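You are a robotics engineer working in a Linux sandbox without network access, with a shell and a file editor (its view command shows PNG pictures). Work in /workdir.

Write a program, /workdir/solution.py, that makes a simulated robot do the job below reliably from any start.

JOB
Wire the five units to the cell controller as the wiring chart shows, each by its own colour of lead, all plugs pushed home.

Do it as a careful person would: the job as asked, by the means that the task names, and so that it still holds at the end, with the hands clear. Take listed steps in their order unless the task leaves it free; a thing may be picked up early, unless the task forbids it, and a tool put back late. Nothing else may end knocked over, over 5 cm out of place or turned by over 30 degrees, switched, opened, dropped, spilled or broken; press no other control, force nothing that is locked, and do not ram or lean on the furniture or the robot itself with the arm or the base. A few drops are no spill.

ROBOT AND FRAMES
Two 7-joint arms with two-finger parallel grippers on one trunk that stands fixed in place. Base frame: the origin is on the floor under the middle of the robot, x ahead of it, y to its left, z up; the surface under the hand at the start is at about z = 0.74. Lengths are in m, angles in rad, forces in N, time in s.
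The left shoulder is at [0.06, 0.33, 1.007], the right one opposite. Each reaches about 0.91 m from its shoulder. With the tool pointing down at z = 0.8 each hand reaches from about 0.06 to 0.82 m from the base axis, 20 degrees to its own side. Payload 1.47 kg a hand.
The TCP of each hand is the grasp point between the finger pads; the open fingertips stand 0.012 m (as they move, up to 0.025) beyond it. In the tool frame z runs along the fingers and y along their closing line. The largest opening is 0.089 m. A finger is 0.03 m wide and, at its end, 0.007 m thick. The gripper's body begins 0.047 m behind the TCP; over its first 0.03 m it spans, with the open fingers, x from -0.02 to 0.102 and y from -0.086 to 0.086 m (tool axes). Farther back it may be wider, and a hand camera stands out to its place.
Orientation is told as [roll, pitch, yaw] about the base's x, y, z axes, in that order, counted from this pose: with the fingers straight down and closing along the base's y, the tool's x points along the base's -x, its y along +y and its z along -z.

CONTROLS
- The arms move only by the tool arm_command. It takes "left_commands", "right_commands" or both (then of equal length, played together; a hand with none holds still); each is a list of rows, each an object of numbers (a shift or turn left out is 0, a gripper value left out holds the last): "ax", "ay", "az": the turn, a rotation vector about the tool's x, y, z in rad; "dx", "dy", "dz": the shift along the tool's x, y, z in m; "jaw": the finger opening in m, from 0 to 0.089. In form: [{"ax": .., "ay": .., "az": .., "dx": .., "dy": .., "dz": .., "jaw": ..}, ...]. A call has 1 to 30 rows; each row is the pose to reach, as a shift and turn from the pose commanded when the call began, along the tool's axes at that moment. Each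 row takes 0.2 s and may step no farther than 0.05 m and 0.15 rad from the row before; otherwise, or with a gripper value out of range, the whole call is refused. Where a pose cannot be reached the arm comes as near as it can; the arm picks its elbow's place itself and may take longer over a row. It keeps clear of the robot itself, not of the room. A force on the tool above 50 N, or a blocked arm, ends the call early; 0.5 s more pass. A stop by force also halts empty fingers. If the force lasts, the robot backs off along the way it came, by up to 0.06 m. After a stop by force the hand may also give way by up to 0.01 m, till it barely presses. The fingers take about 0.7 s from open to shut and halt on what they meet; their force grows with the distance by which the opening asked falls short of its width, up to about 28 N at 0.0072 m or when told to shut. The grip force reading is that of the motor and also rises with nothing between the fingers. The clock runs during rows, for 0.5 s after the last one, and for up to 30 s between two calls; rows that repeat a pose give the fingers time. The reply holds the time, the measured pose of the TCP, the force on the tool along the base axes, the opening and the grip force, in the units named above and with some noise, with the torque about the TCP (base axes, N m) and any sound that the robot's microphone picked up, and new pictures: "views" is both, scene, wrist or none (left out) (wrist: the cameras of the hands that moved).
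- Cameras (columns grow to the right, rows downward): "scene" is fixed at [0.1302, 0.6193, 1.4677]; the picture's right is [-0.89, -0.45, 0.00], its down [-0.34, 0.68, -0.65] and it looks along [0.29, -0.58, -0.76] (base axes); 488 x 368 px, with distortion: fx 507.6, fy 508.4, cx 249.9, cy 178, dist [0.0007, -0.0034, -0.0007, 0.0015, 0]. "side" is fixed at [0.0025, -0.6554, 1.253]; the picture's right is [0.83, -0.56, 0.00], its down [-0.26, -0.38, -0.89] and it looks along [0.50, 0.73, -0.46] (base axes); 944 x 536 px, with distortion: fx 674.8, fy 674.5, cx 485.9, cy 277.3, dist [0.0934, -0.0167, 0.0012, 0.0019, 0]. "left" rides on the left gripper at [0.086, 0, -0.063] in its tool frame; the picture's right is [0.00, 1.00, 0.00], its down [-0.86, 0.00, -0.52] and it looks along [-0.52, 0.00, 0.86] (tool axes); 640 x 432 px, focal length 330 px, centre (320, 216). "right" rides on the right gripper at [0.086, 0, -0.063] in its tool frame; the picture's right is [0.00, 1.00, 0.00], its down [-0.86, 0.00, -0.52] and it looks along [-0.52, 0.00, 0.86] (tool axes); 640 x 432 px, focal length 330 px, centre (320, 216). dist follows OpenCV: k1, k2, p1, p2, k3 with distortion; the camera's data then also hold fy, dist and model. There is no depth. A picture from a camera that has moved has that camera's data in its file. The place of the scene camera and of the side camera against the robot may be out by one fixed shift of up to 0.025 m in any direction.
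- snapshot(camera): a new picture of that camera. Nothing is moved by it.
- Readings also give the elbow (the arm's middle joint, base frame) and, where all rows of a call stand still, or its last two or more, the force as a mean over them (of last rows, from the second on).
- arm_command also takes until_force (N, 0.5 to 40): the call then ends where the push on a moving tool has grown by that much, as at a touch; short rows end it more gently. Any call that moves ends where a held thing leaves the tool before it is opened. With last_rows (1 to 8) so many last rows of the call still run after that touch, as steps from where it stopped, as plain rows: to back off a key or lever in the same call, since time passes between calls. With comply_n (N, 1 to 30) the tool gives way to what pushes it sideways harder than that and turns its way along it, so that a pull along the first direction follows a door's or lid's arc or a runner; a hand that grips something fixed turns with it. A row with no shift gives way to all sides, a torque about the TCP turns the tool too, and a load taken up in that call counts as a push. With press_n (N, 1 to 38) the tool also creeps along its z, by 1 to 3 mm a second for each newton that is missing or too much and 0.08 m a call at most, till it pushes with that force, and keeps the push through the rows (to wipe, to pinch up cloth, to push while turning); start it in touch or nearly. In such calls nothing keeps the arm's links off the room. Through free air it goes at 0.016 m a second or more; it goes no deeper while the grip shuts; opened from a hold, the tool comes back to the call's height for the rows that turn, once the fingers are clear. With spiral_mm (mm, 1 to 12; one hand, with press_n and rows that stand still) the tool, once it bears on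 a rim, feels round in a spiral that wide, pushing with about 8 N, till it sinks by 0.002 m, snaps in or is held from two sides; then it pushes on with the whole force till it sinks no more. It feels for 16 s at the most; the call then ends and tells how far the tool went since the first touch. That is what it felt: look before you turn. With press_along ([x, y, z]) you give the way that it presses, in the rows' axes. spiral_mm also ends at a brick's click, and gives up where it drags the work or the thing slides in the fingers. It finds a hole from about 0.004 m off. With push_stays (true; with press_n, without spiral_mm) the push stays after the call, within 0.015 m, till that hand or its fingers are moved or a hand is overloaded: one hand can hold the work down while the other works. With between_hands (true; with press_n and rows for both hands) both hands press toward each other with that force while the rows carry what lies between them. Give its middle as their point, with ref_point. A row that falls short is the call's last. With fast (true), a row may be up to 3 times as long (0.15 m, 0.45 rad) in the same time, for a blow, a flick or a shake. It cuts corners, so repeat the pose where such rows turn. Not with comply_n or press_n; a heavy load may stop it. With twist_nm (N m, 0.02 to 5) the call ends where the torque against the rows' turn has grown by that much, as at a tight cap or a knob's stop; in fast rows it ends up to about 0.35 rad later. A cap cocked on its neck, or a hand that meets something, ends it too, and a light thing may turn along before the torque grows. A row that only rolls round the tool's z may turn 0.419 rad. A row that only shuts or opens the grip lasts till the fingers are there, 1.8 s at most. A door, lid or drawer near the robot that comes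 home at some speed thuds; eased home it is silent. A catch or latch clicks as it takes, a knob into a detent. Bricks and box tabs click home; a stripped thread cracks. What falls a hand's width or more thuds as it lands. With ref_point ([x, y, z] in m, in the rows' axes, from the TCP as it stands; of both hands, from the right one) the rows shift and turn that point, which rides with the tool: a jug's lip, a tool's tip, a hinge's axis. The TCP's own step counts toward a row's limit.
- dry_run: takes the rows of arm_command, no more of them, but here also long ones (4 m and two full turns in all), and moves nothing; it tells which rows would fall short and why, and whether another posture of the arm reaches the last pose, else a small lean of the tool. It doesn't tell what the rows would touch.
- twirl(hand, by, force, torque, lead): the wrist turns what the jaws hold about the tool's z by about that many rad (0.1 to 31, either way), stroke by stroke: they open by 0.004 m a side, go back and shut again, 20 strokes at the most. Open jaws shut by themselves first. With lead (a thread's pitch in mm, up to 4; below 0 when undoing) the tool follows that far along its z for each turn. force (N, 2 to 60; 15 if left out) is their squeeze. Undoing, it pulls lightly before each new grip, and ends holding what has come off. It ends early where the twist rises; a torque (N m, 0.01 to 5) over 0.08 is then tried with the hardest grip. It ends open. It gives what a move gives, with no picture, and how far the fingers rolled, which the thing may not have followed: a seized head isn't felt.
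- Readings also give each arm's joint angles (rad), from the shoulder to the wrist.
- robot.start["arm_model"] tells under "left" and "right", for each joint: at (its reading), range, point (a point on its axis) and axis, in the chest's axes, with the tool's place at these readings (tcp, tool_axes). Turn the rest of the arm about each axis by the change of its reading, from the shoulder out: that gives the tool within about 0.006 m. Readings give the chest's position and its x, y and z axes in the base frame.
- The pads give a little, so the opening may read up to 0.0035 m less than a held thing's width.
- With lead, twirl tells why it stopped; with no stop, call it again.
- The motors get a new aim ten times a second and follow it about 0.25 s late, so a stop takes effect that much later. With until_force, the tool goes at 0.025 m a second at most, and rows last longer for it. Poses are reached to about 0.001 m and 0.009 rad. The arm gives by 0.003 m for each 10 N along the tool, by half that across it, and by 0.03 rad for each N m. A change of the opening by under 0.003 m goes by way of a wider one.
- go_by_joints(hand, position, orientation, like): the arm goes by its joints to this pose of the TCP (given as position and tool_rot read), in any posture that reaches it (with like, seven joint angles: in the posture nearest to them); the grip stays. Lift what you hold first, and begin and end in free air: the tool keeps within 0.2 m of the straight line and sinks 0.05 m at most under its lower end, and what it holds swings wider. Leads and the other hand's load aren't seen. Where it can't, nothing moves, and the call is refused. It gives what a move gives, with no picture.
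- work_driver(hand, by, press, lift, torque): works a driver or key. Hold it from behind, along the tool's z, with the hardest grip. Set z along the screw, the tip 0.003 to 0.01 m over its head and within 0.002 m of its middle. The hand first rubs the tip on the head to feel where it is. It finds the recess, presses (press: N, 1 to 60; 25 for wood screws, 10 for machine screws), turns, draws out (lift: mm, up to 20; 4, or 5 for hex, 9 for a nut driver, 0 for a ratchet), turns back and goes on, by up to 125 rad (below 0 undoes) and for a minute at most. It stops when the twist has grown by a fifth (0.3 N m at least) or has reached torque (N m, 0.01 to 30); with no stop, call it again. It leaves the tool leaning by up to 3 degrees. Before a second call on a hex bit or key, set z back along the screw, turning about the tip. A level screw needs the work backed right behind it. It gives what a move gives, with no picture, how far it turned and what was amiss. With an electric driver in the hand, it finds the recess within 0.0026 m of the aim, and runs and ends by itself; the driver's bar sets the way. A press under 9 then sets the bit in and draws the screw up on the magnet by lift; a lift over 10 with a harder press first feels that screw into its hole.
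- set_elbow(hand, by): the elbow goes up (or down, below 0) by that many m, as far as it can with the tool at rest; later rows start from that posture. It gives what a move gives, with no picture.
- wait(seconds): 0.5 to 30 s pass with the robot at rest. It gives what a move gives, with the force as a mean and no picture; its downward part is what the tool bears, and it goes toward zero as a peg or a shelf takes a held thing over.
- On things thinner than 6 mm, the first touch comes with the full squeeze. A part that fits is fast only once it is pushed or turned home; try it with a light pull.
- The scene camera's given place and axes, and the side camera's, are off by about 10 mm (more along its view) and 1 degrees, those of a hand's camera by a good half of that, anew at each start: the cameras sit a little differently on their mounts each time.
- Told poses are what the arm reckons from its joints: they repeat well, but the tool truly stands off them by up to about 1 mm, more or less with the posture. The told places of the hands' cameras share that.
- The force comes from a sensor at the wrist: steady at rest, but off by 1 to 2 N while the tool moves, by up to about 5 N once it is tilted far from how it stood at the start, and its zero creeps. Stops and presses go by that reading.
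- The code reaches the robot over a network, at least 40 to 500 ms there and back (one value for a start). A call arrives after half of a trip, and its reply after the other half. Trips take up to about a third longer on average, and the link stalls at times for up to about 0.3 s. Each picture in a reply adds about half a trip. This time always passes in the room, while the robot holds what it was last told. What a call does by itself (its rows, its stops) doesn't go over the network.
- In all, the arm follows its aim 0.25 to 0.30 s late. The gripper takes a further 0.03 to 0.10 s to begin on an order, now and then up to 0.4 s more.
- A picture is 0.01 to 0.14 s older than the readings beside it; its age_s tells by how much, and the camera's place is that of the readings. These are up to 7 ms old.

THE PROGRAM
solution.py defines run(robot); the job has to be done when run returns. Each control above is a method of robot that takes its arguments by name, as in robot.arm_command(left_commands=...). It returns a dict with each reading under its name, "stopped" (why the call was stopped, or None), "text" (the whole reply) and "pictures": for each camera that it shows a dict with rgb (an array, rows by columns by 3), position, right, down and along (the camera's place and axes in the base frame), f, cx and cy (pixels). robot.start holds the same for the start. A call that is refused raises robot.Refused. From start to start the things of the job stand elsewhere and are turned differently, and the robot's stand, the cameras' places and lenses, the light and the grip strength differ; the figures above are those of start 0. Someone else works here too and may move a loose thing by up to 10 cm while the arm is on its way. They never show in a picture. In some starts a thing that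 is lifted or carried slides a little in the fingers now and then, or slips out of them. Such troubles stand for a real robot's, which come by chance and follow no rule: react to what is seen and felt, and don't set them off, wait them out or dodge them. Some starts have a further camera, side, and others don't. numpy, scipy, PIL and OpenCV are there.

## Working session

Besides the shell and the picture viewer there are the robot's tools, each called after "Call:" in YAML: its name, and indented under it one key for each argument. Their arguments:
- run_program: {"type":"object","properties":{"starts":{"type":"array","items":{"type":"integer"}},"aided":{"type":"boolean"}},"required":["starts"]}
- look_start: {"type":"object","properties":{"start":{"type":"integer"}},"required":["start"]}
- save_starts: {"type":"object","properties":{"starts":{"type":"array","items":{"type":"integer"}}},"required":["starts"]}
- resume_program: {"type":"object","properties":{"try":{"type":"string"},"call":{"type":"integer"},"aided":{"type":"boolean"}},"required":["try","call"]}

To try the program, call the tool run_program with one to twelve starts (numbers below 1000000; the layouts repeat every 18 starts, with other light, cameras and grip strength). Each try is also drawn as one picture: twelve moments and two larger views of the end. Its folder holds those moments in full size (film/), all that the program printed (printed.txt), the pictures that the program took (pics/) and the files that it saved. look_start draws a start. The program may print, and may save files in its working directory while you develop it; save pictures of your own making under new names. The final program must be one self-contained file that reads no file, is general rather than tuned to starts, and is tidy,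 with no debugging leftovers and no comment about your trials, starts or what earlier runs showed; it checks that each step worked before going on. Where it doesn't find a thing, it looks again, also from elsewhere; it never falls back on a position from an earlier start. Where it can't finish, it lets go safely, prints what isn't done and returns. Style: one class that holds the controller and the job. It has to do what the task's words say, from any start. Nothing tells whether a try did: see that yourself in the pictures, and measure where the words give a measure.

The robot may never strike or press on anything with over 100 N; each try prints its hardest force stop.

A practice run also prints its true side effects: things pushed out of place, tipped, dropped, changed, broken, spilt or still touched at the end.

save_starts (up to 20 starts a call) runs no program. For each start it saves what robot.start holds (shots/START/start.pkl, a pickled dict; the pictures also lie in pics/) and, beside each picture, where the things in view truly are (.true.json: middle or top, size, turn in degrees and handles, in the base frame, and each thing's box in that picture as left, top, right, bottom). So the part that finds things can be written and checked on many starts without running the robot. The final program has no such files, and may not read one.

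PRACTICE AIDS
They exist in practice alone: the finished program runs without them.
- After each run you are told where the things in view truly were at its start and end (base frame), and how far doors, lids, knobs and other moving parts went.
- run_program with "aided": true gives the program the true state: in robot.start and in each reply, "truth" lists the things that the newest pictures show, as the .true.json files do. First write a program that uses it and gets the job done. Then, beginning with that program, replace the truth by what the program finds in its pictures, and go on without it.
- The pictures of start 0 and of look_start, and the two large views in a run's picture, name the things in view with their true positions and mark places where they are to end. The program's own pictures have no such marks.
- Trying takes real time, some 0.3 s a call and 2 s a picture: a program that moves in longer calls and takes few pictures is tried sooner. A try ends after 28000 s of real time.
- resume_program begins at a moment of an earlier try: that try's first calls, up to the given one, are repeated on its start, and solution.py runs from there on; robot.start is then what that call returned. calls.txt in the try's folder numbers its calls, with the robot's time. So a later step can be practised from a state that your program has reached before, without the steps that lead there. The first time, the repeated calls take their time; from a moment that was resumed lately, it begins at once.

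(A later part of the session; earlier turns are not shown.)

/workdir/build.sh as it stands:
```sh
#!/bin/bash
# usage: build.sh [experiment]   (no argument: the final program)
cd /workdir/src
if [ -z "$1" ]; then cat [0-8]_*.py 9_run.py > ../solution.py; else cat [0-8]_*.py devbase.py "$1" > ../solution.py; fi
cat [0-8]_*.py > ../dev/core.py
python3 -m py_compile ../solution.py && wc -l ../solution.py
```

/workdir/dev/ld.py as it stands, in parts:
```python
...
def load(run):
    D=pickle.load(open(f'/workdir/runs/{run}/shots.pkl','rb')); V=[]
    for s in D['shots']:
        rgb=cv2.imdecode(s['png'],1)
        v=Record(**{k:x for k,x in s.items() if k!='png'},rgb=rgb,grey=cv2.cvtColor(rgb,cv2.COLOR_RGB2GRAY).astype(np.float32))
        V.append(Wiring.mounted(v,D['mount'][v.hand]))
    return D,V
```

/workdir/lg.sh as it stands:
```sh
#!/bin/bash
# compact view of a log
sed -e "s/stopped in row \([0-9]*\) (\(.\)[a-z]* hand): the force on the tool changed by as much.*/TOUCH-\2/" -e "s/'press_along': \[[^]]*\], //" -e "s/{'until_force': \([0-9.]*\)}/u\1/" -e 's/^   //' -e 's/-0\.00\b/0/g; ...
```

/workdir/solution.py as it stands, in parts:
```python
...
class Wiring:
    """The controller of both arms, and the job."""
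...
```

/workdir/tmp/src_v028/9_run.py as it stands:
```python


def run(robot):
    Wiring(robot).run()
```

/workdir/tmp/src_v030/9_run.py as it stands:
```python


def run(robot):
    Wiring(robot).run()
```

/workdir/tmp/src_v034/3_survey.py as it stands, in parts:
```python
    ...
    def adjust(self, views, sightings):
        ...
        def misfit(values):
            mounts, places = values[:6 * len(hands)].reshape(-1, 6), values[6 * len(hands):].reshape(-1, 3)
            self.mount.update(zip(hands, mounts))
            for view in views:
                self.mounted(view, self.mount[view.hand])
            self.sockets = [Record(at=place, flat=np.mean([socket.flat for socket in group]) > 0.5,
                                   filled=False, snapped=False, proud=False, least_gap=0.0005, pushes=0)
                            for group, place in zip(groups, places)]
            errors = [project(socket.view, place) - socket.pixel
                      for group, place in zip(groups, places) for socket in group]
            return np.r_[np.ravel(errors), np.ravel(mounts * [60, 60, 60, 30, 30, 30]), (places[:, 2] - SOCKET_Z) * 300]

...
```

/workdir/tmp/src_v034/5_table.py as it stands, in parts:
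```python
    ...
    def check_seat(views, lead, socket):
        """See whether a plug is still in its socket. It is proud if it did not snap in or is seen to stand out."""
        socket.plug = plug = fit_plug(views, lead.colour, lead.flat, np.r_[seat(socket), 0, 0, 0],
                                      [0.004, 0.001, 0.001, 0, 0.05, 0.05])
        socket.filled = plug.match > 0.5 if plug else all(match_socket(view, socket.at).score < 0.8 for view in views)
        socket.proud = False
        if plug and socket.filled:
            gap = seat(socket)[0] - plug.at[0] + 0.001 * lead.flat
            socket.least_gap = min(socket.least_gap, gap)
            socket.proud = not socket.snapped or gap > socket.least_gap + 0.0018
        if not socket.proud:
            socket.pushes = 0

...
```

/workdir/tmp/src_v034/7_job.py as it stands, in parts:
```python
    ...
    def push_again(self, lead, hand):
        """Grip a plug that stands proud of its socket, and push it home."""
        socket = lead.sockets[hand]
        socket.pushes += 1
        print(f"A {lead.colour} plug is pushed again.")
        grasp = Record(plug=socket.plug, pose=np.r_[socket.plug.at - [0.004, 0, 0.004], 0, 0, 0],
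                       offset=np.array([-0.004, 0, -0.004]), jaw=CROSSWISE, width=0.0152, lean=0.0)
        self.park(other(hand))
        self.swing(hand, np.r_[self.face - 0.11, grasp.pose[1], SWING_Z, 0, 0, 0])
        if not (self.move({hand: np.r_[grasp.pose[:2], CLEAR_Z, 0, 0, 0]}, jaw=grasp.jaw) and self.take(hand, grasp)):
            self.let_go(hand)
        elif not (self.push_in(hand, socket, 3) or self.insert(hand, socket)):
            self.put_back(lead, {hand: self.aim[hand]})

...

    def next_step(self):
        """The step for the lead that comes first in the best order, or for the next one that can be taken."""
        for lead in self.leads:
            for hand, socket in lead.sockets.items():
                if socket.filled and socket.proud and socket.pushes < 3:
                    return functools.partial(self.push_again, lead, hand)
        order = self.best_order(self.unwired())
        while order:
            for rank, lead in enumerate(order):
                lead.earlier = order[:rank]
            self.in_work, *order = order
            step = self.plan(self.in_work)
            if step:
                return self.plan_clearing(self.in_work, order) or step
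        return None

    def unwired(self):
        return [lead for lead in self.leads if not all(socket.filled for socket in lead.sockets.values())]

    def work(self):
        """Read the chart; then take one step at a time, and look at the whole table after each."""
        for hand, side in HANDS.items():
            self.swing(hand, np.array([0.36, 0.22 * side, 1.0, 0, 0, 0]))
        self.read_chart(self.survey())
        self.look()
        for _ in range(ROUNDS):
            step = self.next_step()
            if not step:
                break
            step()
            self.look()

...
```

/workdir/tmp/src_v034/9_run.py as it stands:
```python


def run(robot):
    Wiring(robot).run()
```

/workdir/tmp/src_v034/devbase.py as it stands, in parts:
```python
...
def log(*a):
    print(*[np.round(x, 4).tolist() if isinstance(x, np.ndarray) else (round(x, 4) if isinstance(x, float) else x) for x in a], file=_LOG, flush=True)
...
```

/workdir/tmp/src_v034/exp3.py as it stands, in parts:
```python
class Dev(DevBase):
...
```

```bash
cd /workdir && python3 dev/seat2.py 028 029 | head -60; cat runs/034_start500014/printed.txt; tail -12 runs/034_start500014/calls.txt | cut -c1-200; ls runs/034_start500014/pics | tail -8
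```

```text
1112 looks
(array([760, 253,  54,  21,  13,   7,   2,   0,   0,   2]), array([ 0. ,  0.3,  0.6,  0.8,  1. ,  1.2,  1.4,  1.6,  1.8,  2.5, 10. ]))
ns/028_start9000 look 9/11 sock 1 y flat 0 est 1.5 rise 1.0 truth 16 trise 0
ns/028_start9000 look 10/11 sock 1 y flat 0 est 1.8 rise 1.3 truth 16 trise 0
ns/028_start9002 look 7/10 sock 1 y flat 0 est 1.5 rise 1.0 truth 15 trise 0
ns/028_start9002 look 9/10 sock 1 y flat 0 est 1.7 rise 1.2 truth 15 trise 0
ns/028_start9002 look 10/10 sock 1 y flat 0 est 1.5 rise 1.0 truth 15 trise 0
ns/028_start9012 look 10/14 sock 9 w flat 0 est 0.1 rise 1.2 truth 16 trise 0
ns/028_start9012 look 13/14 sock 9 w flat 0 est 0.1 rise 1.2 truth 16 trise 0
ns/029_start9101 look 8/17 sock 9 w flat 0 est 3.8 rise 3.3 truth 20 trise 0
ns/029_start9101 look 15/17 sock 5 w flat 0 est -0.1 rise 1.0 truth 15 trise 0
ns/029_start9101 look 15/17 sock 7 g flat 0 est 0.0 rise 1.0 truth 15 trise 0
ns/029_start9101 look 15/17 sock 8 r flat 0 est -0.1 rise 1.0 truth 15 trise 0
ns/029_start9101 look 16/17 sock 7 g flat 0 est 0.0 rise 1.0 truth 15 trise 0
ns/029_start9101 look 16/17 sock 9 w flat 0 est -0.2 rise 1.1 truth 15 trise -5
ns/029_start9101 look 17/17 sock 8 r flat 0 est 0.0 rise 1.1 truth 15 trise 0
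ns/029_start9101 look 17/17 sock 9 w flat 0 est -0.1 rise 1.2 truth 15 trise -5
ns/029_start9106 look 4/12 sock 9 w flat 0 est 3.2 rise 2.7 truth 19 trise 0
ns/029_start9106 look 10/12 sock 8 r flat 0 est 0.6 rise 1.2 truth 14 trise 0
ns/029_start9106 look 11/12 sock 1 y flat 0 est -1.5 rise 1.2 truth 15 trise 0
ns/029_start9109 look 10/13 sock 8 r flat 0 est 0.0 rise 1.1 truth 16 trise 0
ns/029_start9109 look 11/13 sock 8 r flat 0 est 0.0 rise 1.1 truth 16 trise 0
ns/029_start9109 look 12/13 sock 8 r flat 0 est 0.3 rise 1.4 truth 16 trise 0
ns/029_start9109 look 13/13 sock 8 r flat 0 est 0.4 rise 1.5 truth 16 trise 0
ns/029_start9115 look 11/14 sock 9 w flat 0 est -0.5 rise 1.1 truth 15 trise 0
ns/029_start9115 look 12/14 sock 9 w flat 0 est -0.6 rise 1.0 truth 15 trise 0
All leads are wired as the chart shows.
429 771.5 s arm_command
430 772.6 s arm_command
431 773.7 s arm_command
432 775.6 s arm_command
433 775.7 s snapshot
434 775.9 s snapshot
435 778.1 s arm_command
436 778.2 s snapshot
437 778.4 s snapshot
438 780.4 s arm_command
439 780.5 s snapshot
440 780.7 s snapshot
484_left.json
484_left.png
485_right.json
485_right.png
487_left.json
487_left.png
488_right.json
488_right.png
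```

```bash
cd /workdir && python3 - <<'EOF'
import pickle,numpy as np
D=pickle.load(open('runs/029_start9115/shots.pkl','rb'))
seen={}
for s in D['shots']:
    for t in s['truth'] or []: seen[t['name']]=t
for k,t in seen.items(): print({a:b for a,b in t.items() if a not in('box','boxes','picture')})
print([np.round(s[0],4).tolist() for s in D['sockets']])
EOF
grep -n "spiral_mm" -A 3 runs/029_start9115/log.txt | head -24 | ./lg.sh /dev/stdin 330
```

```text
{'name': 'blue lead', 'centre': [0.333, 0.133, 0.761], 'corners': [[0.299, 0.196, 0.752], [0.328, 0.054, 0.761], [0.417, 0.042, 0.78], [0.417, 0.22, 0.782]], 'top_z': 0.783}
{'name': 'blue plug', 'centre': [0.441, 0.042, 0.78], 'size': [0.015, 0.015, 0.053], 'yaw': -89.0, 'tilt': 90, 'foot_top_z': [0.772, 0.788]}
{'name': 'yellow lead', 'centre': [0.35, 0.014, 0.765], 'corners': [[0.33, 0.088, 0.757], [0.342, -0.091, 0.772], [0.416, -0.052, 0.781], [0.417, 0.135, 0.782]], 'top_z': 0.783}
{'name': 'yellow plug', 'centre': [0.439, -0.051, 0.78], 'size': [0.015, 0.015, 0.05], 'yaw': -87.0, 'tilt': 89, 'foot_top_z': [0.772, 0.788]}
{'name': 'green lead', 'centre': [0.354, -0.09, 0.763], 'corners': [[0.309, -0.006, 0.743], [0.373, -0.212, 0.772], [0.417, -0.224, 0.781], [0.417, -0.004, 0.781]], 'top_z': 0.781}
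{'name': 'green plug', 'centre': [0.44, -0.224, 0.78], 'size': [0.015, 0.015, 0.05], 'yaw': -91.0, 'tilt': 89, 'foot_top_z': [0.772, 0.788]}
{'name': 'red lead', 'centre': [0.369, -0.165, 0.772], 'corners': [[0.333, -0.075, 0.758], [0.397, -0.29, 0.781], [0.417, -0.297, 0.78], [0.334, -0.076, 0.753]], 'top_z': 0.781}
{'name': 'red plug', 'centre': [0.44, -0.298, 0.78], 'size': [0.015, 0.015, 0.05], 'yaw': -94.0, 'tilt': 90, 'foot_top_z': [0.772, 0.788]}
{'name': 'white lead', 'centre': [0.353, -0.237, 0.759], 'corners': [[0.373, -0.115, 0.767], [0.36, -0.358, 0.767], [0.417, -0.375, 0.781], [0.417, -0.096, 0.78]], 'top_z': 0.781}
{'name': 'white plug', 'centre': [0.44, -0.375, 0.78], 'size': [0.015, 0.015, 0.05], 'yaw': -91.0, 'tilt': 89, 'foot_top_z': [0.772, 0.788]}
{'name': 'wiring chart', 'centre': [0.737, -0.065, 0.873], 'size': [0.42, 0.193, 0.265], 'yaw': -96.0, 'tilt': 0, 'foot_top_z': [0.74, 1.005]}
[[0.453, 0.2201, 0.7802], [0.4536, 0.1351, 0.7801], [0.454, 0.0421, 0.7801], [0.4544, -0.004, 0.78], [0.4546, -0.0501, 0.7801], [0.4546, -0.096, 0.7804], [0.4547, -0.142, 0.7804], [0.4553, -0.2247, 0.7803], [0.4556, -0.2995, 0.7804], [0.4562, -0.3745, 0.7802]]
130:   #141 t240.8 l(.4358 -.0954 .7792|0 .05 -.01)F[-.5,.0,-1.0] w0.0148 J0.9,.5,-.0,1.8,.1,.9,-2.4 {'press_n': 17,'spiral_mm': 5} stopped in row 8 (left hand): it sank and bears again,or is held from two sides; the commanded pose {'the left tool went since the first touch': [.006,.0004,.001],'heard': 'snap','stopped in row 8 (
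131-   #142 t242.1 l(.4358 -.0954 .7792|0 .05 -.01)F[-.1,.0,-.5] w0.0148 J0.9,.5,-.0,1.8,.1,.9,-2.4 u3.5 TOUCH-l
132-   #143 t243.2 l(.4358 -.0954 .7792|0 .05 -.01)F[-.5,-.2,-.1] w0.0219 J0.9,.5,-.0,1.8,.1,.9,-2.4   
133-   #144 t244.2 l(.4375 -.0960 .8241|0 .05 -.01)F[-.6,-.1,-.5] w0.0219 J0.9,.5,-.0,1.7,.1,1.0,-2.3   
--
142:   #152 t257.2 r(.4369 -.3744 .7775|-.01 .04 0)F[-.7,-.4,.2] w0.0148 J1.5,-.5,-1.7,2.5,-.8,.8,-2.7 {'press_n': 17,'spiral_mm': 5} stopped in row 8 (right hand): it sank and bears again,or is held from two sides; the commanded pos {'the right tool went since the first touch': [.0068,.0002,.0007],'heard': 'snap','stopped in ro
143-   #153 t258.3 r(.4369 -.3744 .7775|-.01 .04 0)F[.0,.2,-.1] w0.0148 J1.5,-.5,-1.7,2.5,-.8,.8,-2.7 u3.5 TOUCH-r
144-   #154 t259.5 r(.4369 -.3744 .7776|-.01 .04 0)F[.1,.1,-.1] w0.0219 J1.5,-.5,-1.7,2.5,-.8,.8,-2.7   
145-   #155 t260.4 r(.4383 -.3743 .8251|-.01 .04 0)F[.4,.0,.0] w0.0219 J1.4,-.5,-1.4,2.4,-.7,.9,-2.7   
--
176:   #185 t312.1 l(.4347 -.1419 .7784|.04 .04 0)F[-.9,.4,-.1] w0.0151 J0.9,.7,-.0,1.6,.0,1.0,-2.3 {'press_n': 17,'spiral_mm': 5} stopped in row 8 (left hand): it sank and bears again,or is held from two sides; the commanded pose {'the left tool went since the first touch': [.0074,-.0005,.0009],'heard': 'snap','stopped in row 8
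177-   #186 t313.3 l(.4347 -.1419 .7784|.04 .04 0)F[-.4,-.3,-.2] w0.0151 J0.9,.7,-.0,1.6,.0,1.0,-2.3 u3.5 TOUCH-l
178-   #187 t314.5 l(.4346 -.1419 .7784|.04 .04 0)F[-.4,-.4,-.5] w0.0219 J0.9,.7,-.0,1.6,.0,1.0,-2.3   
179-   #188 t315.5 l(.4367 -.1438 .8244|.04 .04 0)F[-.6,-.3,-.7] w0.0219 J0.9,.6,-.0,1.5,.0,1.1,-2.3   
--
187:   #195 t333.0 r(.4360 -.2992 .7781|0 .03 -.01)F[-1.1,-.2,.9] w0.0148 J1.7,-.4,-1.7,2.5,-.7,.7,-2.6 {'press_n': 17,'spiral_mm': 5} stopped in row 8 (right hand): it sank and bears again,or is held from two sides; the commanded pos {'the right tool went since the first touch': [.005,.0001,.0004],'heard': 'snap','stopped in ro
188-   #196 t334.1 r(.4361 -.2992 .7781|0 .03 -.01)F[-.2,-.2,.1] w0.0148 J1.7,-.4,-1.7,2.5,-.7,.7,-2.6 u3.5 TOUCH-r
189-   #197 t335.3 r(.4361 -.2992 .7781|0 .03 -.01)F[-.3,-.1,-.3] w0.0219 J1.7,-.4,-1.7,2.5,-.7,.7,-2.6   
190-   #198 t336.3 r(.4374 -.2990 .8250|0 .03 0)F[.3,-.2,.0] w0.0219 J1.5,-.5,-1.4,2.5,-.6,.9,-2.6   
--
246:   #254 t429.4 l(.4352 -.0037 .7797|.03 .04 -.01)F[-1.9,-.3,.2] w0.0151 J2.9,-.7,-2.1,2.0,-.7,1.0,-1.9 {'press_n': 17,'spiral_mm': 5} stopped in row 8 (left hand): it sank and bears again,or is held from two sides; the commanded pose {'the left tool went since the first touch': [.0074,-.0003,.001],'heard': 'snap','stopped in
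247-   #255 t430.6 l(.4351 -.0037 .7797|.03 .04 -.01)F[-.3,-.7,-.4] w0.0151 J2.9,-.7,-2.1,2.0,-.7,1.0,-1.9 u3.5 TOUCH-l
248-   #256 t431.8 l(.4352 -.0037 .7797|.03 .04 -.01)F[-.8,-.6,-.4] w0.0219 J2.9,-.7,-2.1,2.0,-.7,1.0,-1.9   
249-   #257 t432.8 l(.4369 -.0043 .8241|.03 .04 -.01)F[-.5,-.2,-.6] w0.0219 J2.8,-.6,-2.0,2.0,-.7,1.0,-2.0   
```

```bash
cd /workdir && python3 - <<'EOF'
import re,glob
def sub(path,a,b):
    s=open(path).read(); assert s.count(a)==1,(path,a,s.count(a)); open(path,'w').write(s.replace(a,b))
sub('src/3_survey.py','''                                   filled=False, snapped=False, proud=False, least_gap=0.0005, pushes=0)
''','''                                   filled=False, snapped=False, proud=False, least_gap=0.0005, creep=0.0,
                                   pushes=0, assured=False)
''')
sub('src/5_table.py','''        socket.proud = False
        if plug and socket.filled:''','''        socket.proud, socket.creep = False, 0.0
        if plug and socket.filled:''')
sub('src/5_table.py','''            socket.proud = not socket.snapped or gap > socket.least_gap + 0.0018
''','''            socket.creep = gap - socket.least_gap
            socket.proud = not socket.snapped or socket.creep > 0.0018
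''')
sub('src/7_job.py','''        socket.pushes += 1
''','''        socket.pushes += 1
        socket.assured = not self.unwired()
''')
sub('src/7_job.py','''    def next_step(self):
        """The step for the lead that comes first in the best order, or for the next one that can be taken."""
        for lead in self.leads:
            for hand, socket in lead.sockets.items():
                if socket.filled and socket.proud and socket.pushes < 3:
                    return functools.partial(self.push_again, lead, hand)
''','''    def plan_push(self):
        """A step that pushes a proud plug home. With all leads in, any that may have crept out is pushed once."""
        for lead in self.leads:
            for hand, socket in lead.sockets.items():
                doubtful = socket.creep > 0.0008 and not (self.unwired() or socket.assured)
                if socket.filled and (doubtful or (socket.proud and socket.pushes < 3)):
                    return functools.partial(self.push_again, lead, hand)
        return None

    def next_step(self):
        """The step for the lead that comes first in the best order, or for the next one that can be taken."""
''')
sub('src/7_job.py','''            step = self.next_step()
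''','''            step = self.plan_push() or self.next_step()
''')
EOF
cat >> src/exp3.py <<'EOF'
def _pp(s):
    st=Wiring.plan_push(s)
    log('  CREEP',' '.join('%.1f'%(k.creep*1000) for k in s.sockets))
    if st: log('== t%.0f'%s.robot.t,'push',st.args[0].colour,st.args[1])
    return st
Dev.plan_push=_pp
EOF
./build.sh && diff solution.py tmp/final_v034.py; python3 dev/lint.py 2>&1 | tail -5; ./build.sh exp3.py
```

```text
1265 ../solution.py
594,595c594
<                                    filled=False, snapped=False, proud=False, least_gap=0.0005, creep=0.0,
<                                    pushes=0, assured=False)
---
>                                    filled=False, snapped=False, proud=False, least_gap=0.0005, pushes=0)
771c770
<         socket.proud, socket.creep = False, 0.0
---
>         socket.proud = False
775,776c774
<             socket.creep = gap - socket.least_gap
<             socket.proud = not socket.snapped or socket.creep > 0.0018
---
>             socket.proud = not socket.snapped or gap > socket.least_gap + 0.0018
1080d1077
<         socket.assured = not self.unwired()
1206,1207c1203,1204
<     def plan_push(self):
<         """A step that pushes a proud plug home. With all leads in, any that may have crept out is pushed once."""
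---
>     def next_step(self):
>         """The step for the lead that comes first in the best order, or for the next one that can be taken."""
1210,1211c1207
<                 doubtful = socket.creep > 0.0008 and not (self.unwired() or socket.assured)
<                 if socket.filled and (doubtful or (socket.proud and socket.pushes < 3)):
---
>                 if socket.filled and socket.proud and socket.pushes < 3:
1213,1216d1208
<         return None
< 
<     def next_step(self):
<         """The step for the lead that comes first in the best order, or for the next one that can be taken."""
1237c1229
<             step = self.plan_push() or self.next_step()
---
>             step = self.next_step()
nodoc turn; nodoc tool_axes; nodoc other; nodoc shifted; nodoc sample; nodoc in_frame; nodoc run; nodoc pose_at; nodoc drawn; nodoc misfit; unused def __init__
nodoc __init__; nodoc unwired; nodoc misfit; nodoc cost; 
[]
1356 ../solution.py
```

Call:
run_program:
  starts: [500014,9002,9000]
  aided: true

```text
start 500014: the program ran to its end; ended at 790 s after 439 calls; force stops 0; side effects: none; picture: runs/035_start500014/film.png
truly, at the start (base frame, m): blue lead middle [0.372, 0.113, 0.743]; blue plug middle [0.392, 0.329, 0.747], turned -5.0 degrees; blue plug middle [0.352, -0.103, 0.747], turned 175.0 degrees; yellow lead middle [0.41, -0.129, 0.743]; yellow plug middle [0.366, 0.082, 0.747], turned 12.0 degrees; yellow plug middle [0.453, -0.339, 0.747], turned -168.0 degrees; green lead middle [0.506, 0.116, 0.744]; green plug middle [0.495, 0.331, 0.747], turned 3.0 degrees; green plug middle [0.514, -0.098, 0.75], turned -179.0 degrees; red lead middle [0.534, 0.01, 0.743]; red plug middle [0.532, 0.226, 0.747], turned 0.0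 degrees; red plug middle [0.535, -0.205, 0.747], turned 179.0 degrees; white lead middle [0.499, -0.07, 0.743]; white plug middle [0.478, 0.144, 0.747], turned 5.0 degrees; white plug middle [0.519, -0.284, 0.747], turned -175.0 degrees
truly, at the end (base frame, m): blue lead middle [0.433, 0.184, 0.763]; blue plug middle [0.541, 0.27, 0.781], turned -90.0 degrees; blue plug middle [0.541, 0.093, 0.781], turned -91.0 degrees; yellow lead middle [0.434, 0.097, 0.762]; yellow plug middle [0.539, 0.185, 0.781], turned -90.0 degrees; yellow plug middle [0.539, 0.0, 0.781], turned -90.0 degrees; green lead middle [0.438, -0.063, 0.764]; green plug middle [0.539, 0.046, 0.781], turned -90.0 degrees; green plug middle [0.539, -0.175, 0.781], turned -90.0 degrees; red lead middle [0.431, -0.168, 0.76]; red plug middle [0.539, -0.092, 0.781], turned -90.0 degrees; red plug middle [0.54, -0.25, 0.781], turned -89.0 degrees; white lead middle [0.45, -0.186, 0.769]; white plug middle [0.539, -0.046, 0.781], turned -90.0 degrees; white plug middle [0.54, -0.325, 0.781], turned -90.0 degrees
All leads are wired as the chart shows.

start 9002: the program ran to its end; ended at 768 s after 407 calls; force stops 0; side effects: none; picture: runs/035_start9002/film.png
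truly, at the start (base frame, m): blue lead middle [0.332, -0.019, 0.743]; blue plug middle [0.325, 0.198, 0.747], turned 2.0 degrees; blue plug middle [0.339, -0.235, 0.747], turned -178.0 degrees; yellow lead middle [0.392, -0.04, 0.745]; yellow plug middle [0.432, 0.169, 0.748], turned -20.0 degrees; yellow plug middle [0.384, -0.254, 0.747], turned -180.0 degrees; green lead middle [0.391, 0.088, 0.743]; green plug middle [0.364, 0.3, 0.747], turned 8.0 degrees; green plug middle [0.415, -0.126, 0.747], turned -173.0 degrees; red lead middle [0.472, -0.107, 0.743]; red plug middle [0.445, 0.106, 0.747], turned 7.0 degrees; red plug middle [0.498, -0.32, 0.747], turned -173.0 degrees; white lead middle [0.485, 0.07, 0.743]; white plug middle [0.448, 0.281, 0.747], turned 10.0 degrees; white plug middle [0.522, -0.142, 0.747], turned -170.0 degrees
truly, at the end (base frame, m): blue lead middle [0.433, 0.184, 0.763]; blue plug middle [0.541, 0.27, 0.781], turned -90.0 degrees; blue plug middle [0.541, 0.092, 0.78], turned -90.0 degrees; yellow lead middle [0.434, 0.096, 0.761]; yellow plug middle [0.539, 0.185, 0.781], turned -90.0 degrees; yellow plug middle [0.54, 0.0, 0.78], turned -90.0 degrees; green lead middle [0.438, -0.063, 0.766]; green plug middle [0.54, 0.046, 0.78], turned -90.0 degrees; green plug middle [0.539, -0.175, 0.781], turned -90.0 degrees; red lead middle [0.432, -0.172, 0.759]; red plug middle [0.54, -0.092, 0.78], turned -90.0 degrees; red plug middle [0.54, -0.25, 0.78], turned -90.0 degrees; white lead middle [0.45, -0.186, 0.767]; white plug middle [0.54, -0.046, 0.78], turned -90.0 degrees; white plug middle [0.539, -0.325, 0.779], turned -90.0 degrees
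A blue plug is pushed again.
A yellow plug is pushed again.
All leads are wired as the chart shows.

start 9000: the program ran to its end; ended at 737 s after 411 calls; force stops 0; side effects: none; picture: runs/035_start9000/film.png
truly, at the start (base frame, m): blue lead middle [0.223, 0.045, 0.743]; blue plug middle [0.217, 0.261, 0.747], turned 1.0 degrees; blue plug middle [0.228, -0.171, 0.747], turned -179.0 degrees; yellow lead middle [0.285, -0.031, 0.743]; yellow plug middle [0.286, 0.184, 0.747], turned 0.0 degrees; yellow plug middle [0.284, -0.245, 0.747], turned -180.0 degrees; green lead middle [0.326, 0.099, 0.743]; green plug middle [0.343, 0.313, 0.747], turned -6.0 degrees; green plug middle [0.335, -0.115, 0.747], turned -170.0 degrees; red lead middle [0.367, -0.017, 0.743]; red plug middle [0.356, 0.197, 0.747], turned 3.0 degrees; red plug middle [0.377, -0.232, 0.747], turned -177.0 degrees; white lead middle [0.399, 0.079, 0.743]; white plug middle [0.379, 0.293, 0.747], turned 5.0 degrees; white plug middle [0.419, -0.134, 0.747], turned -175.0 degrees; wiring chart middle [0.715, -0.02, 0.873], turned -91.0 degrees
truly, at the end (base frame, m): blue lead middle [0.333, 0.233, 0.762]; blue plug middle [0.441, 0.32, 0.78], turned -90.0 degrees; blue plug middle [0.441, 0.142, 0.78], turned -90.0 degrees; yellow lead middle [0.334, 0.146, 0.761]; yellow plug middle [0.439, 0.235, 0.781], turned -90.0 degrees; yellow plug middle [0.439, 0.05, 0.78], turned -90.0 degrees; green lead middle [0.339, -0.012, 0.764]; green plug middle [0.439, 0.096, 0.781], turned -90.0 degrees; green plug middle [0.44, -0.125, 0.781], turned -90.0 degrees; red lead middle [0.331, -0.119, 0.76]; red plug middle [0.439, -0.042, 0.78], turned -90.0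 degrees; red plug middle [0.44, -0.2, 0.78], turned -90.0 degrees; white lead middle [0.351, -0.136, 0.766]; white plug middle [0.439, 0.004, 0.781], turned -90.0 degrees; white plug middle [0.439, -0.275, 0.781], turned -90.0 degrees
A yellow plug is pushed again.
All leads are wired as the chart shows.
```

```bash
cd /workdir && for s in 500014 9002 9000; do echo "--- $s"; grep -E "SEATS|CREEP|== |TRUTH" runs/035_start$s/log.txt | tail -14 | cut -c1-215; done
```

```text
--- 500014
  CREEP 0.0 0.0 0.0 0.0 0.0 0.0 0.5 0.0 0.1 0.0
== t528 wire green left side roll 0 lean 0.00 cost 0.00 g(64,471,7 h91 p0) right side roll 16 lean 0.00 cost 0.32 g(46,42,7 h-87 p0) 
  TRUTH b(163,356,7 h85 p0) b(203,-76,7 h-95 p0) g(16,73,41 h0 p-2) g(16,-148,41 h0 p-3) r(16,-65,41 h0 p-2) r(15,-223,41 h1 p-2) w(16,-19,41 h0 p-2) w(15,-298,41 h0 p-3) y(240,480,7 h100 p0) y(159,57,7 h-80 p0)
  SEATS - - - -0.3 - -0.6 0.6 0.1 -0.6 -1.6
  CREEP 0.0 0.0 0.0 0.0 0.0 0.0 0.1 0.0 0.0 0.0
== t613 wire yellow left side roll 0 lean 0.00 cost 0.00 y(240,480,7 h99 p0) right side roll 0 lean 0.00 cost 0.00 y(158,58,7 h-79 p0) 
  TRUTH b(163,356,7 h85 p0) b(203,-75,7 h-97 p0) g(16,73,41 h0 p-2) g(16,-148,41 h0 p-3) r(16,-65,41 h0 p-2) r(15,-223,41 h1 p-2) w(16,-19,41 h0 p-2) w(15,-298,41 h0 p-3) y(16,212,41 h0 p-2) y(16,27,41 h0 p-2)
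  SEATS - -0.1 - 0.1 0.3 -0.5 0.8 0.1 -0.7 -1.9
  CREEP 0.0 0.0 0.0 0.4 0.0 0.1 0.3 0.1 0.0 0.0
== t703 wire blue left side roll 0 lean 0.00 cost 0.00 b(164,355,7 h85 p0) right side roll 0 lean 0.00 cost 0.00 b(202,-72,7 h-97 p0) 
  TRUTH b(14,297,41 h0 p-2) b(14,120,41 h-1 p-1) g(16,73,41 h0 p-2) g(16,-148,41 h0 p-3) r(16,-65,41 h0 p-2) r(15,-223,41 h1 p-2) w(16,-19,41 h0 p-2) w(15,-298,41 h0 p-3) y(16,212,41 h0 p-2) y(16,27,41 h0 p-2)
  SEATS -1.9 -0.7 -1.3 -0.3 0.1 -0.6 0.8 -0.1 -0.8 -1.8
  CREEP 0.0 0.0 0.0 0.0 0.0 0.0 0.3 0.0 0.0 0.1
== t790 end
--- 9002
  CREEP 0.0 1.4 0.0 0.0 0.4 0.4 0.5 0.0 0.3 0.0
== t590 wire blue left side roll 0 lean 0.00 cost 0.00 b(232,232,7 h92 p0) right side roll 0 lean 0.00 cost 0.00 b(218,-198,7 h-82 p0) 
  TRUTH b(14,298,40 h0 p0) b(14,120,40 h0 p-1) g(15,74,40 h0 p0) g(16,-147,41 h0 p-3) r(15,-64,40 h0 p-1) r(15,-222,40 h0 p0) w(15,-18,40 h0 p-1) w(16,-297,39 h0 p2) y(16,213,41 h0 p-2) y(15,28,40 h0 p0)
  SEATS 0.4 1.8 -0.6 0.0 0.4 -0.2 0.3 -0.2 -0.2 -0.8
  CREEP 0.9 1.3 0.0 0.0 0.2 0.0 0.1 0.0 0.3 0.4
== t678 push blue left
  TRUTH b(14,298,41 h0 p-2) b(14,120,40 h0 p-1) g(15,74,40 h0 p0) g(16,-147,41 h0 p-3) r(15,-64,40 h0 p-1) r(15,-222,40 h0 p0) w(15,-18,40 h0 p-1) w(16,-297,39 h0 p2) y(16,213,41 h0 p-2) y(15,28,40 h0 p0)
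  SEATS 0.4 1.6 -0.8 -0.1 0.3 0.1 0.4 -0.1 -0.2 -1.3
  CREEP 0.9 1.1 0.0 0.0 0.1 0.3 0.2 0.1 0.3 0.0
== t722 push yellow left
  TRUTH b(14,298,41 h0 p-2) b(14,120,40 h0 p-1) g(15,74,40 h0 p0) g(16,-147,41 h0 p-3) r(15,-64,40 h0 p-1) r(15,-222,40 h0 p0) w(15,-18,40 h0 p-1) w(16,-297,39 h0 p2) y(16,213,41 h0 p-3) y(15,28,40 h0 p0)
  SEATS 0.4 1.7 -0.9 -0.1 0.2 -0.1 0.3 -0.3 -0.2 -1.1
  CREEP 0.9 1.2 0.0 0.0 0.0 0.1 0.2 0.0 0.3 0.2
== t767 end
--- 9000
  CREEP 0.0 0.9 0.0 0.0 0.0 0.0 0.1 0.2 0.5 0.0
== t556 shift blue right side roll 0 lean 0.00 cost 0.00 b(228,-193,7 h-88 p0) to >(205,-230,7 h-86 p0) 0.47
  TRUTH b(236,202,7 h93 p0) b(205,-230,7 h-86 p0) g(15,73,41 h0 p-2) g(14,-148,41 h0 p-2) r(15,-65,40 h0 p-1) r(14,-223,40 h0 p-1) w(15,-19,41 h0 p-2) w(15,-298,41 h0 p-3) y(15,212,41 h0 p-3) y(15,27,41 h0 p-2)
  SEATS - 1.9 - 0.4 0.3 0.2 0.5 -0.0 -0.6 -1.9
  CREEP 0.0 1.4 0.0 0.1 0.0 0.0 0.0 0.0 0.2 0.0
== t595 wire blue left side roll 5 lean 0.00 cost 0.21 b(238,201,7 h93 p0) right side roll 0 lean 0.00 cost 0.00 b(206,-229,7 h-86 p0) 
  TRUTH b(13,297,40 h0 p-1) b(13,119,41 h0 p-1) g(15,73,41 h0 p-2) g(14,-148,41 h0 p-2) r(15,-65,40 h0 p-1) r(14,-223,40 h0 p-1) w(15,-19,41 h0 p-2) w(15,-298,41 h0 p-3) y(15,212,41 h0 p-2) y(15,27,41 h0 p-2)
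  SEATS -0.3 1.6 -0.5 0.5 0.5 0.2 0.6 0.2 -0.3 -1.5
  CREEP 0.2 1.1 0.0 0.1 0.2 0.0 0.1 0.2 0.4 0.4
== t690 push yellow left
  TRUTH b(13,297,40 h0 p-1) b(13,119,40 h0 p-1) g(15,73,41 h0 p-2) g(14,-148,41 h0 p-2) r(15,-65,40 h0 p-1) r(14,-223,40 h0 p-1) w(15,-19,41 h0 p-2) w(15,-298,41 h0 p-3) y(15,212,41 h0 p-2) y(15,27,40 h0 p-1)
  SEATS -0.5 1.7 -0.4 0.5 0.5 0.2 0.7 0.3 -0.1 -1.2
  CREEP 0.0 1.2 0.1 0.1 0.1 0.0 0.2 0.3 0.6 0.6
== t736 end
```

View /workdir/runs/035_start9002/film.png

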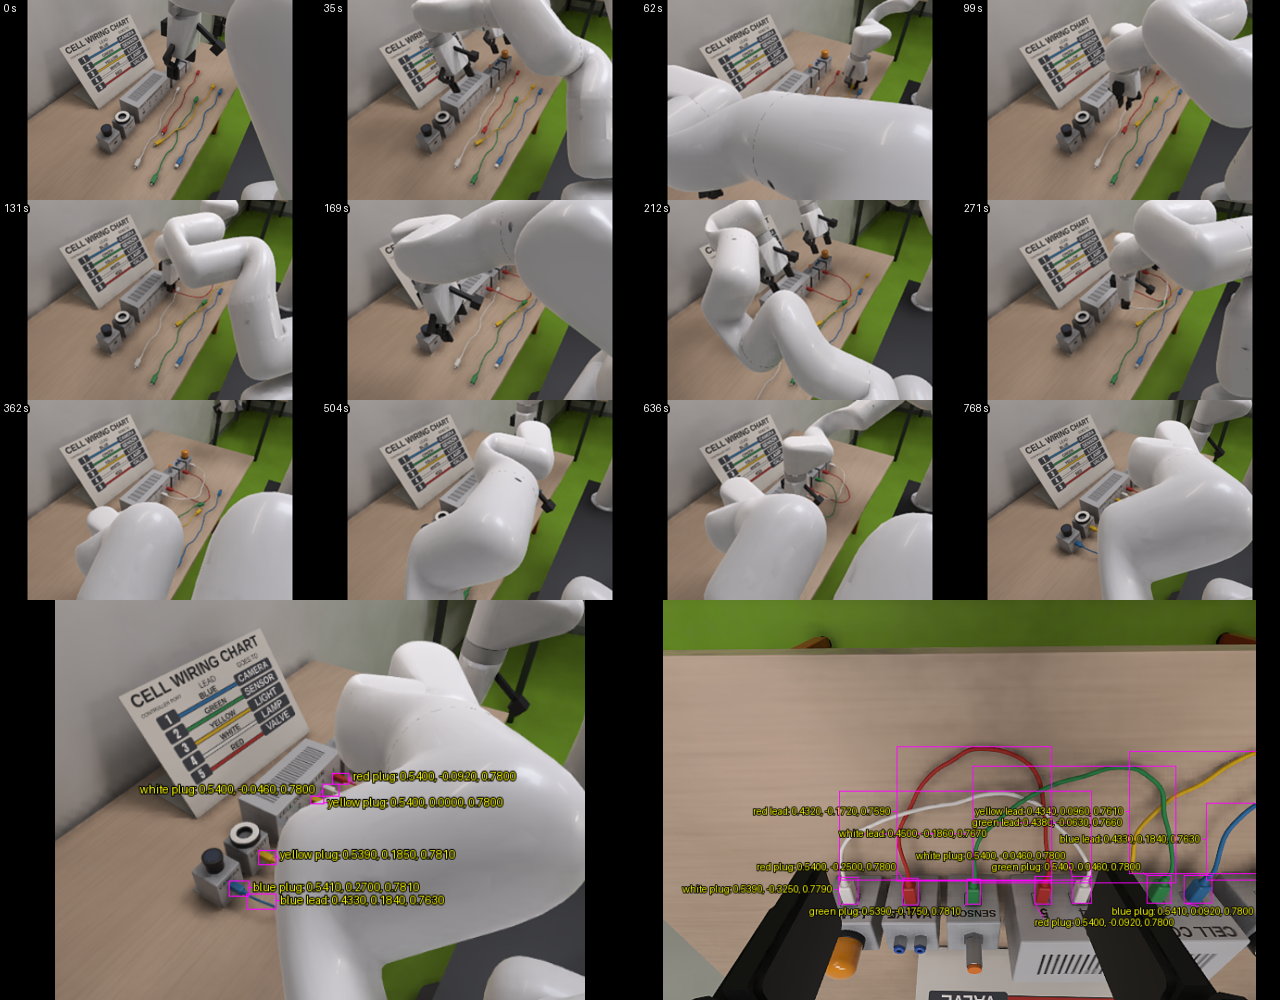

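```bash
cd /workdir && ./build.sh && cp solution.py tmp/final_v036.py && rm -rf tmp/src_v036 && cp -r src tmp/src_v036 && grep -c "DEV\|log(" solution.py; for s in 459954 652231 131078 687837 873330 266461 470207 500009 650010 811115 222238 377780; do echo -n "$s:L$((s%18)):$(ls -d runs/*_start$s shots/$s 2>/dev/null | wc -l) "; done; awk 'length>120' solution.py | wc -l
```

```text
1265 ../solution.py
1
459954:L0:0 652231:L1:0 131078:L2:0 687837:L3:0 873330:L6:0 266461:L7:0 470207:L11:0 500009:L5:0 650010:L12:0 811115:L17:0 222238:L10:0 377780:L14:0 0
```

```bash
cd /workdir && grep -n "DEV\|log(" solution.py
```

```text
214:    bright = np.log(view.grey + 8)
```

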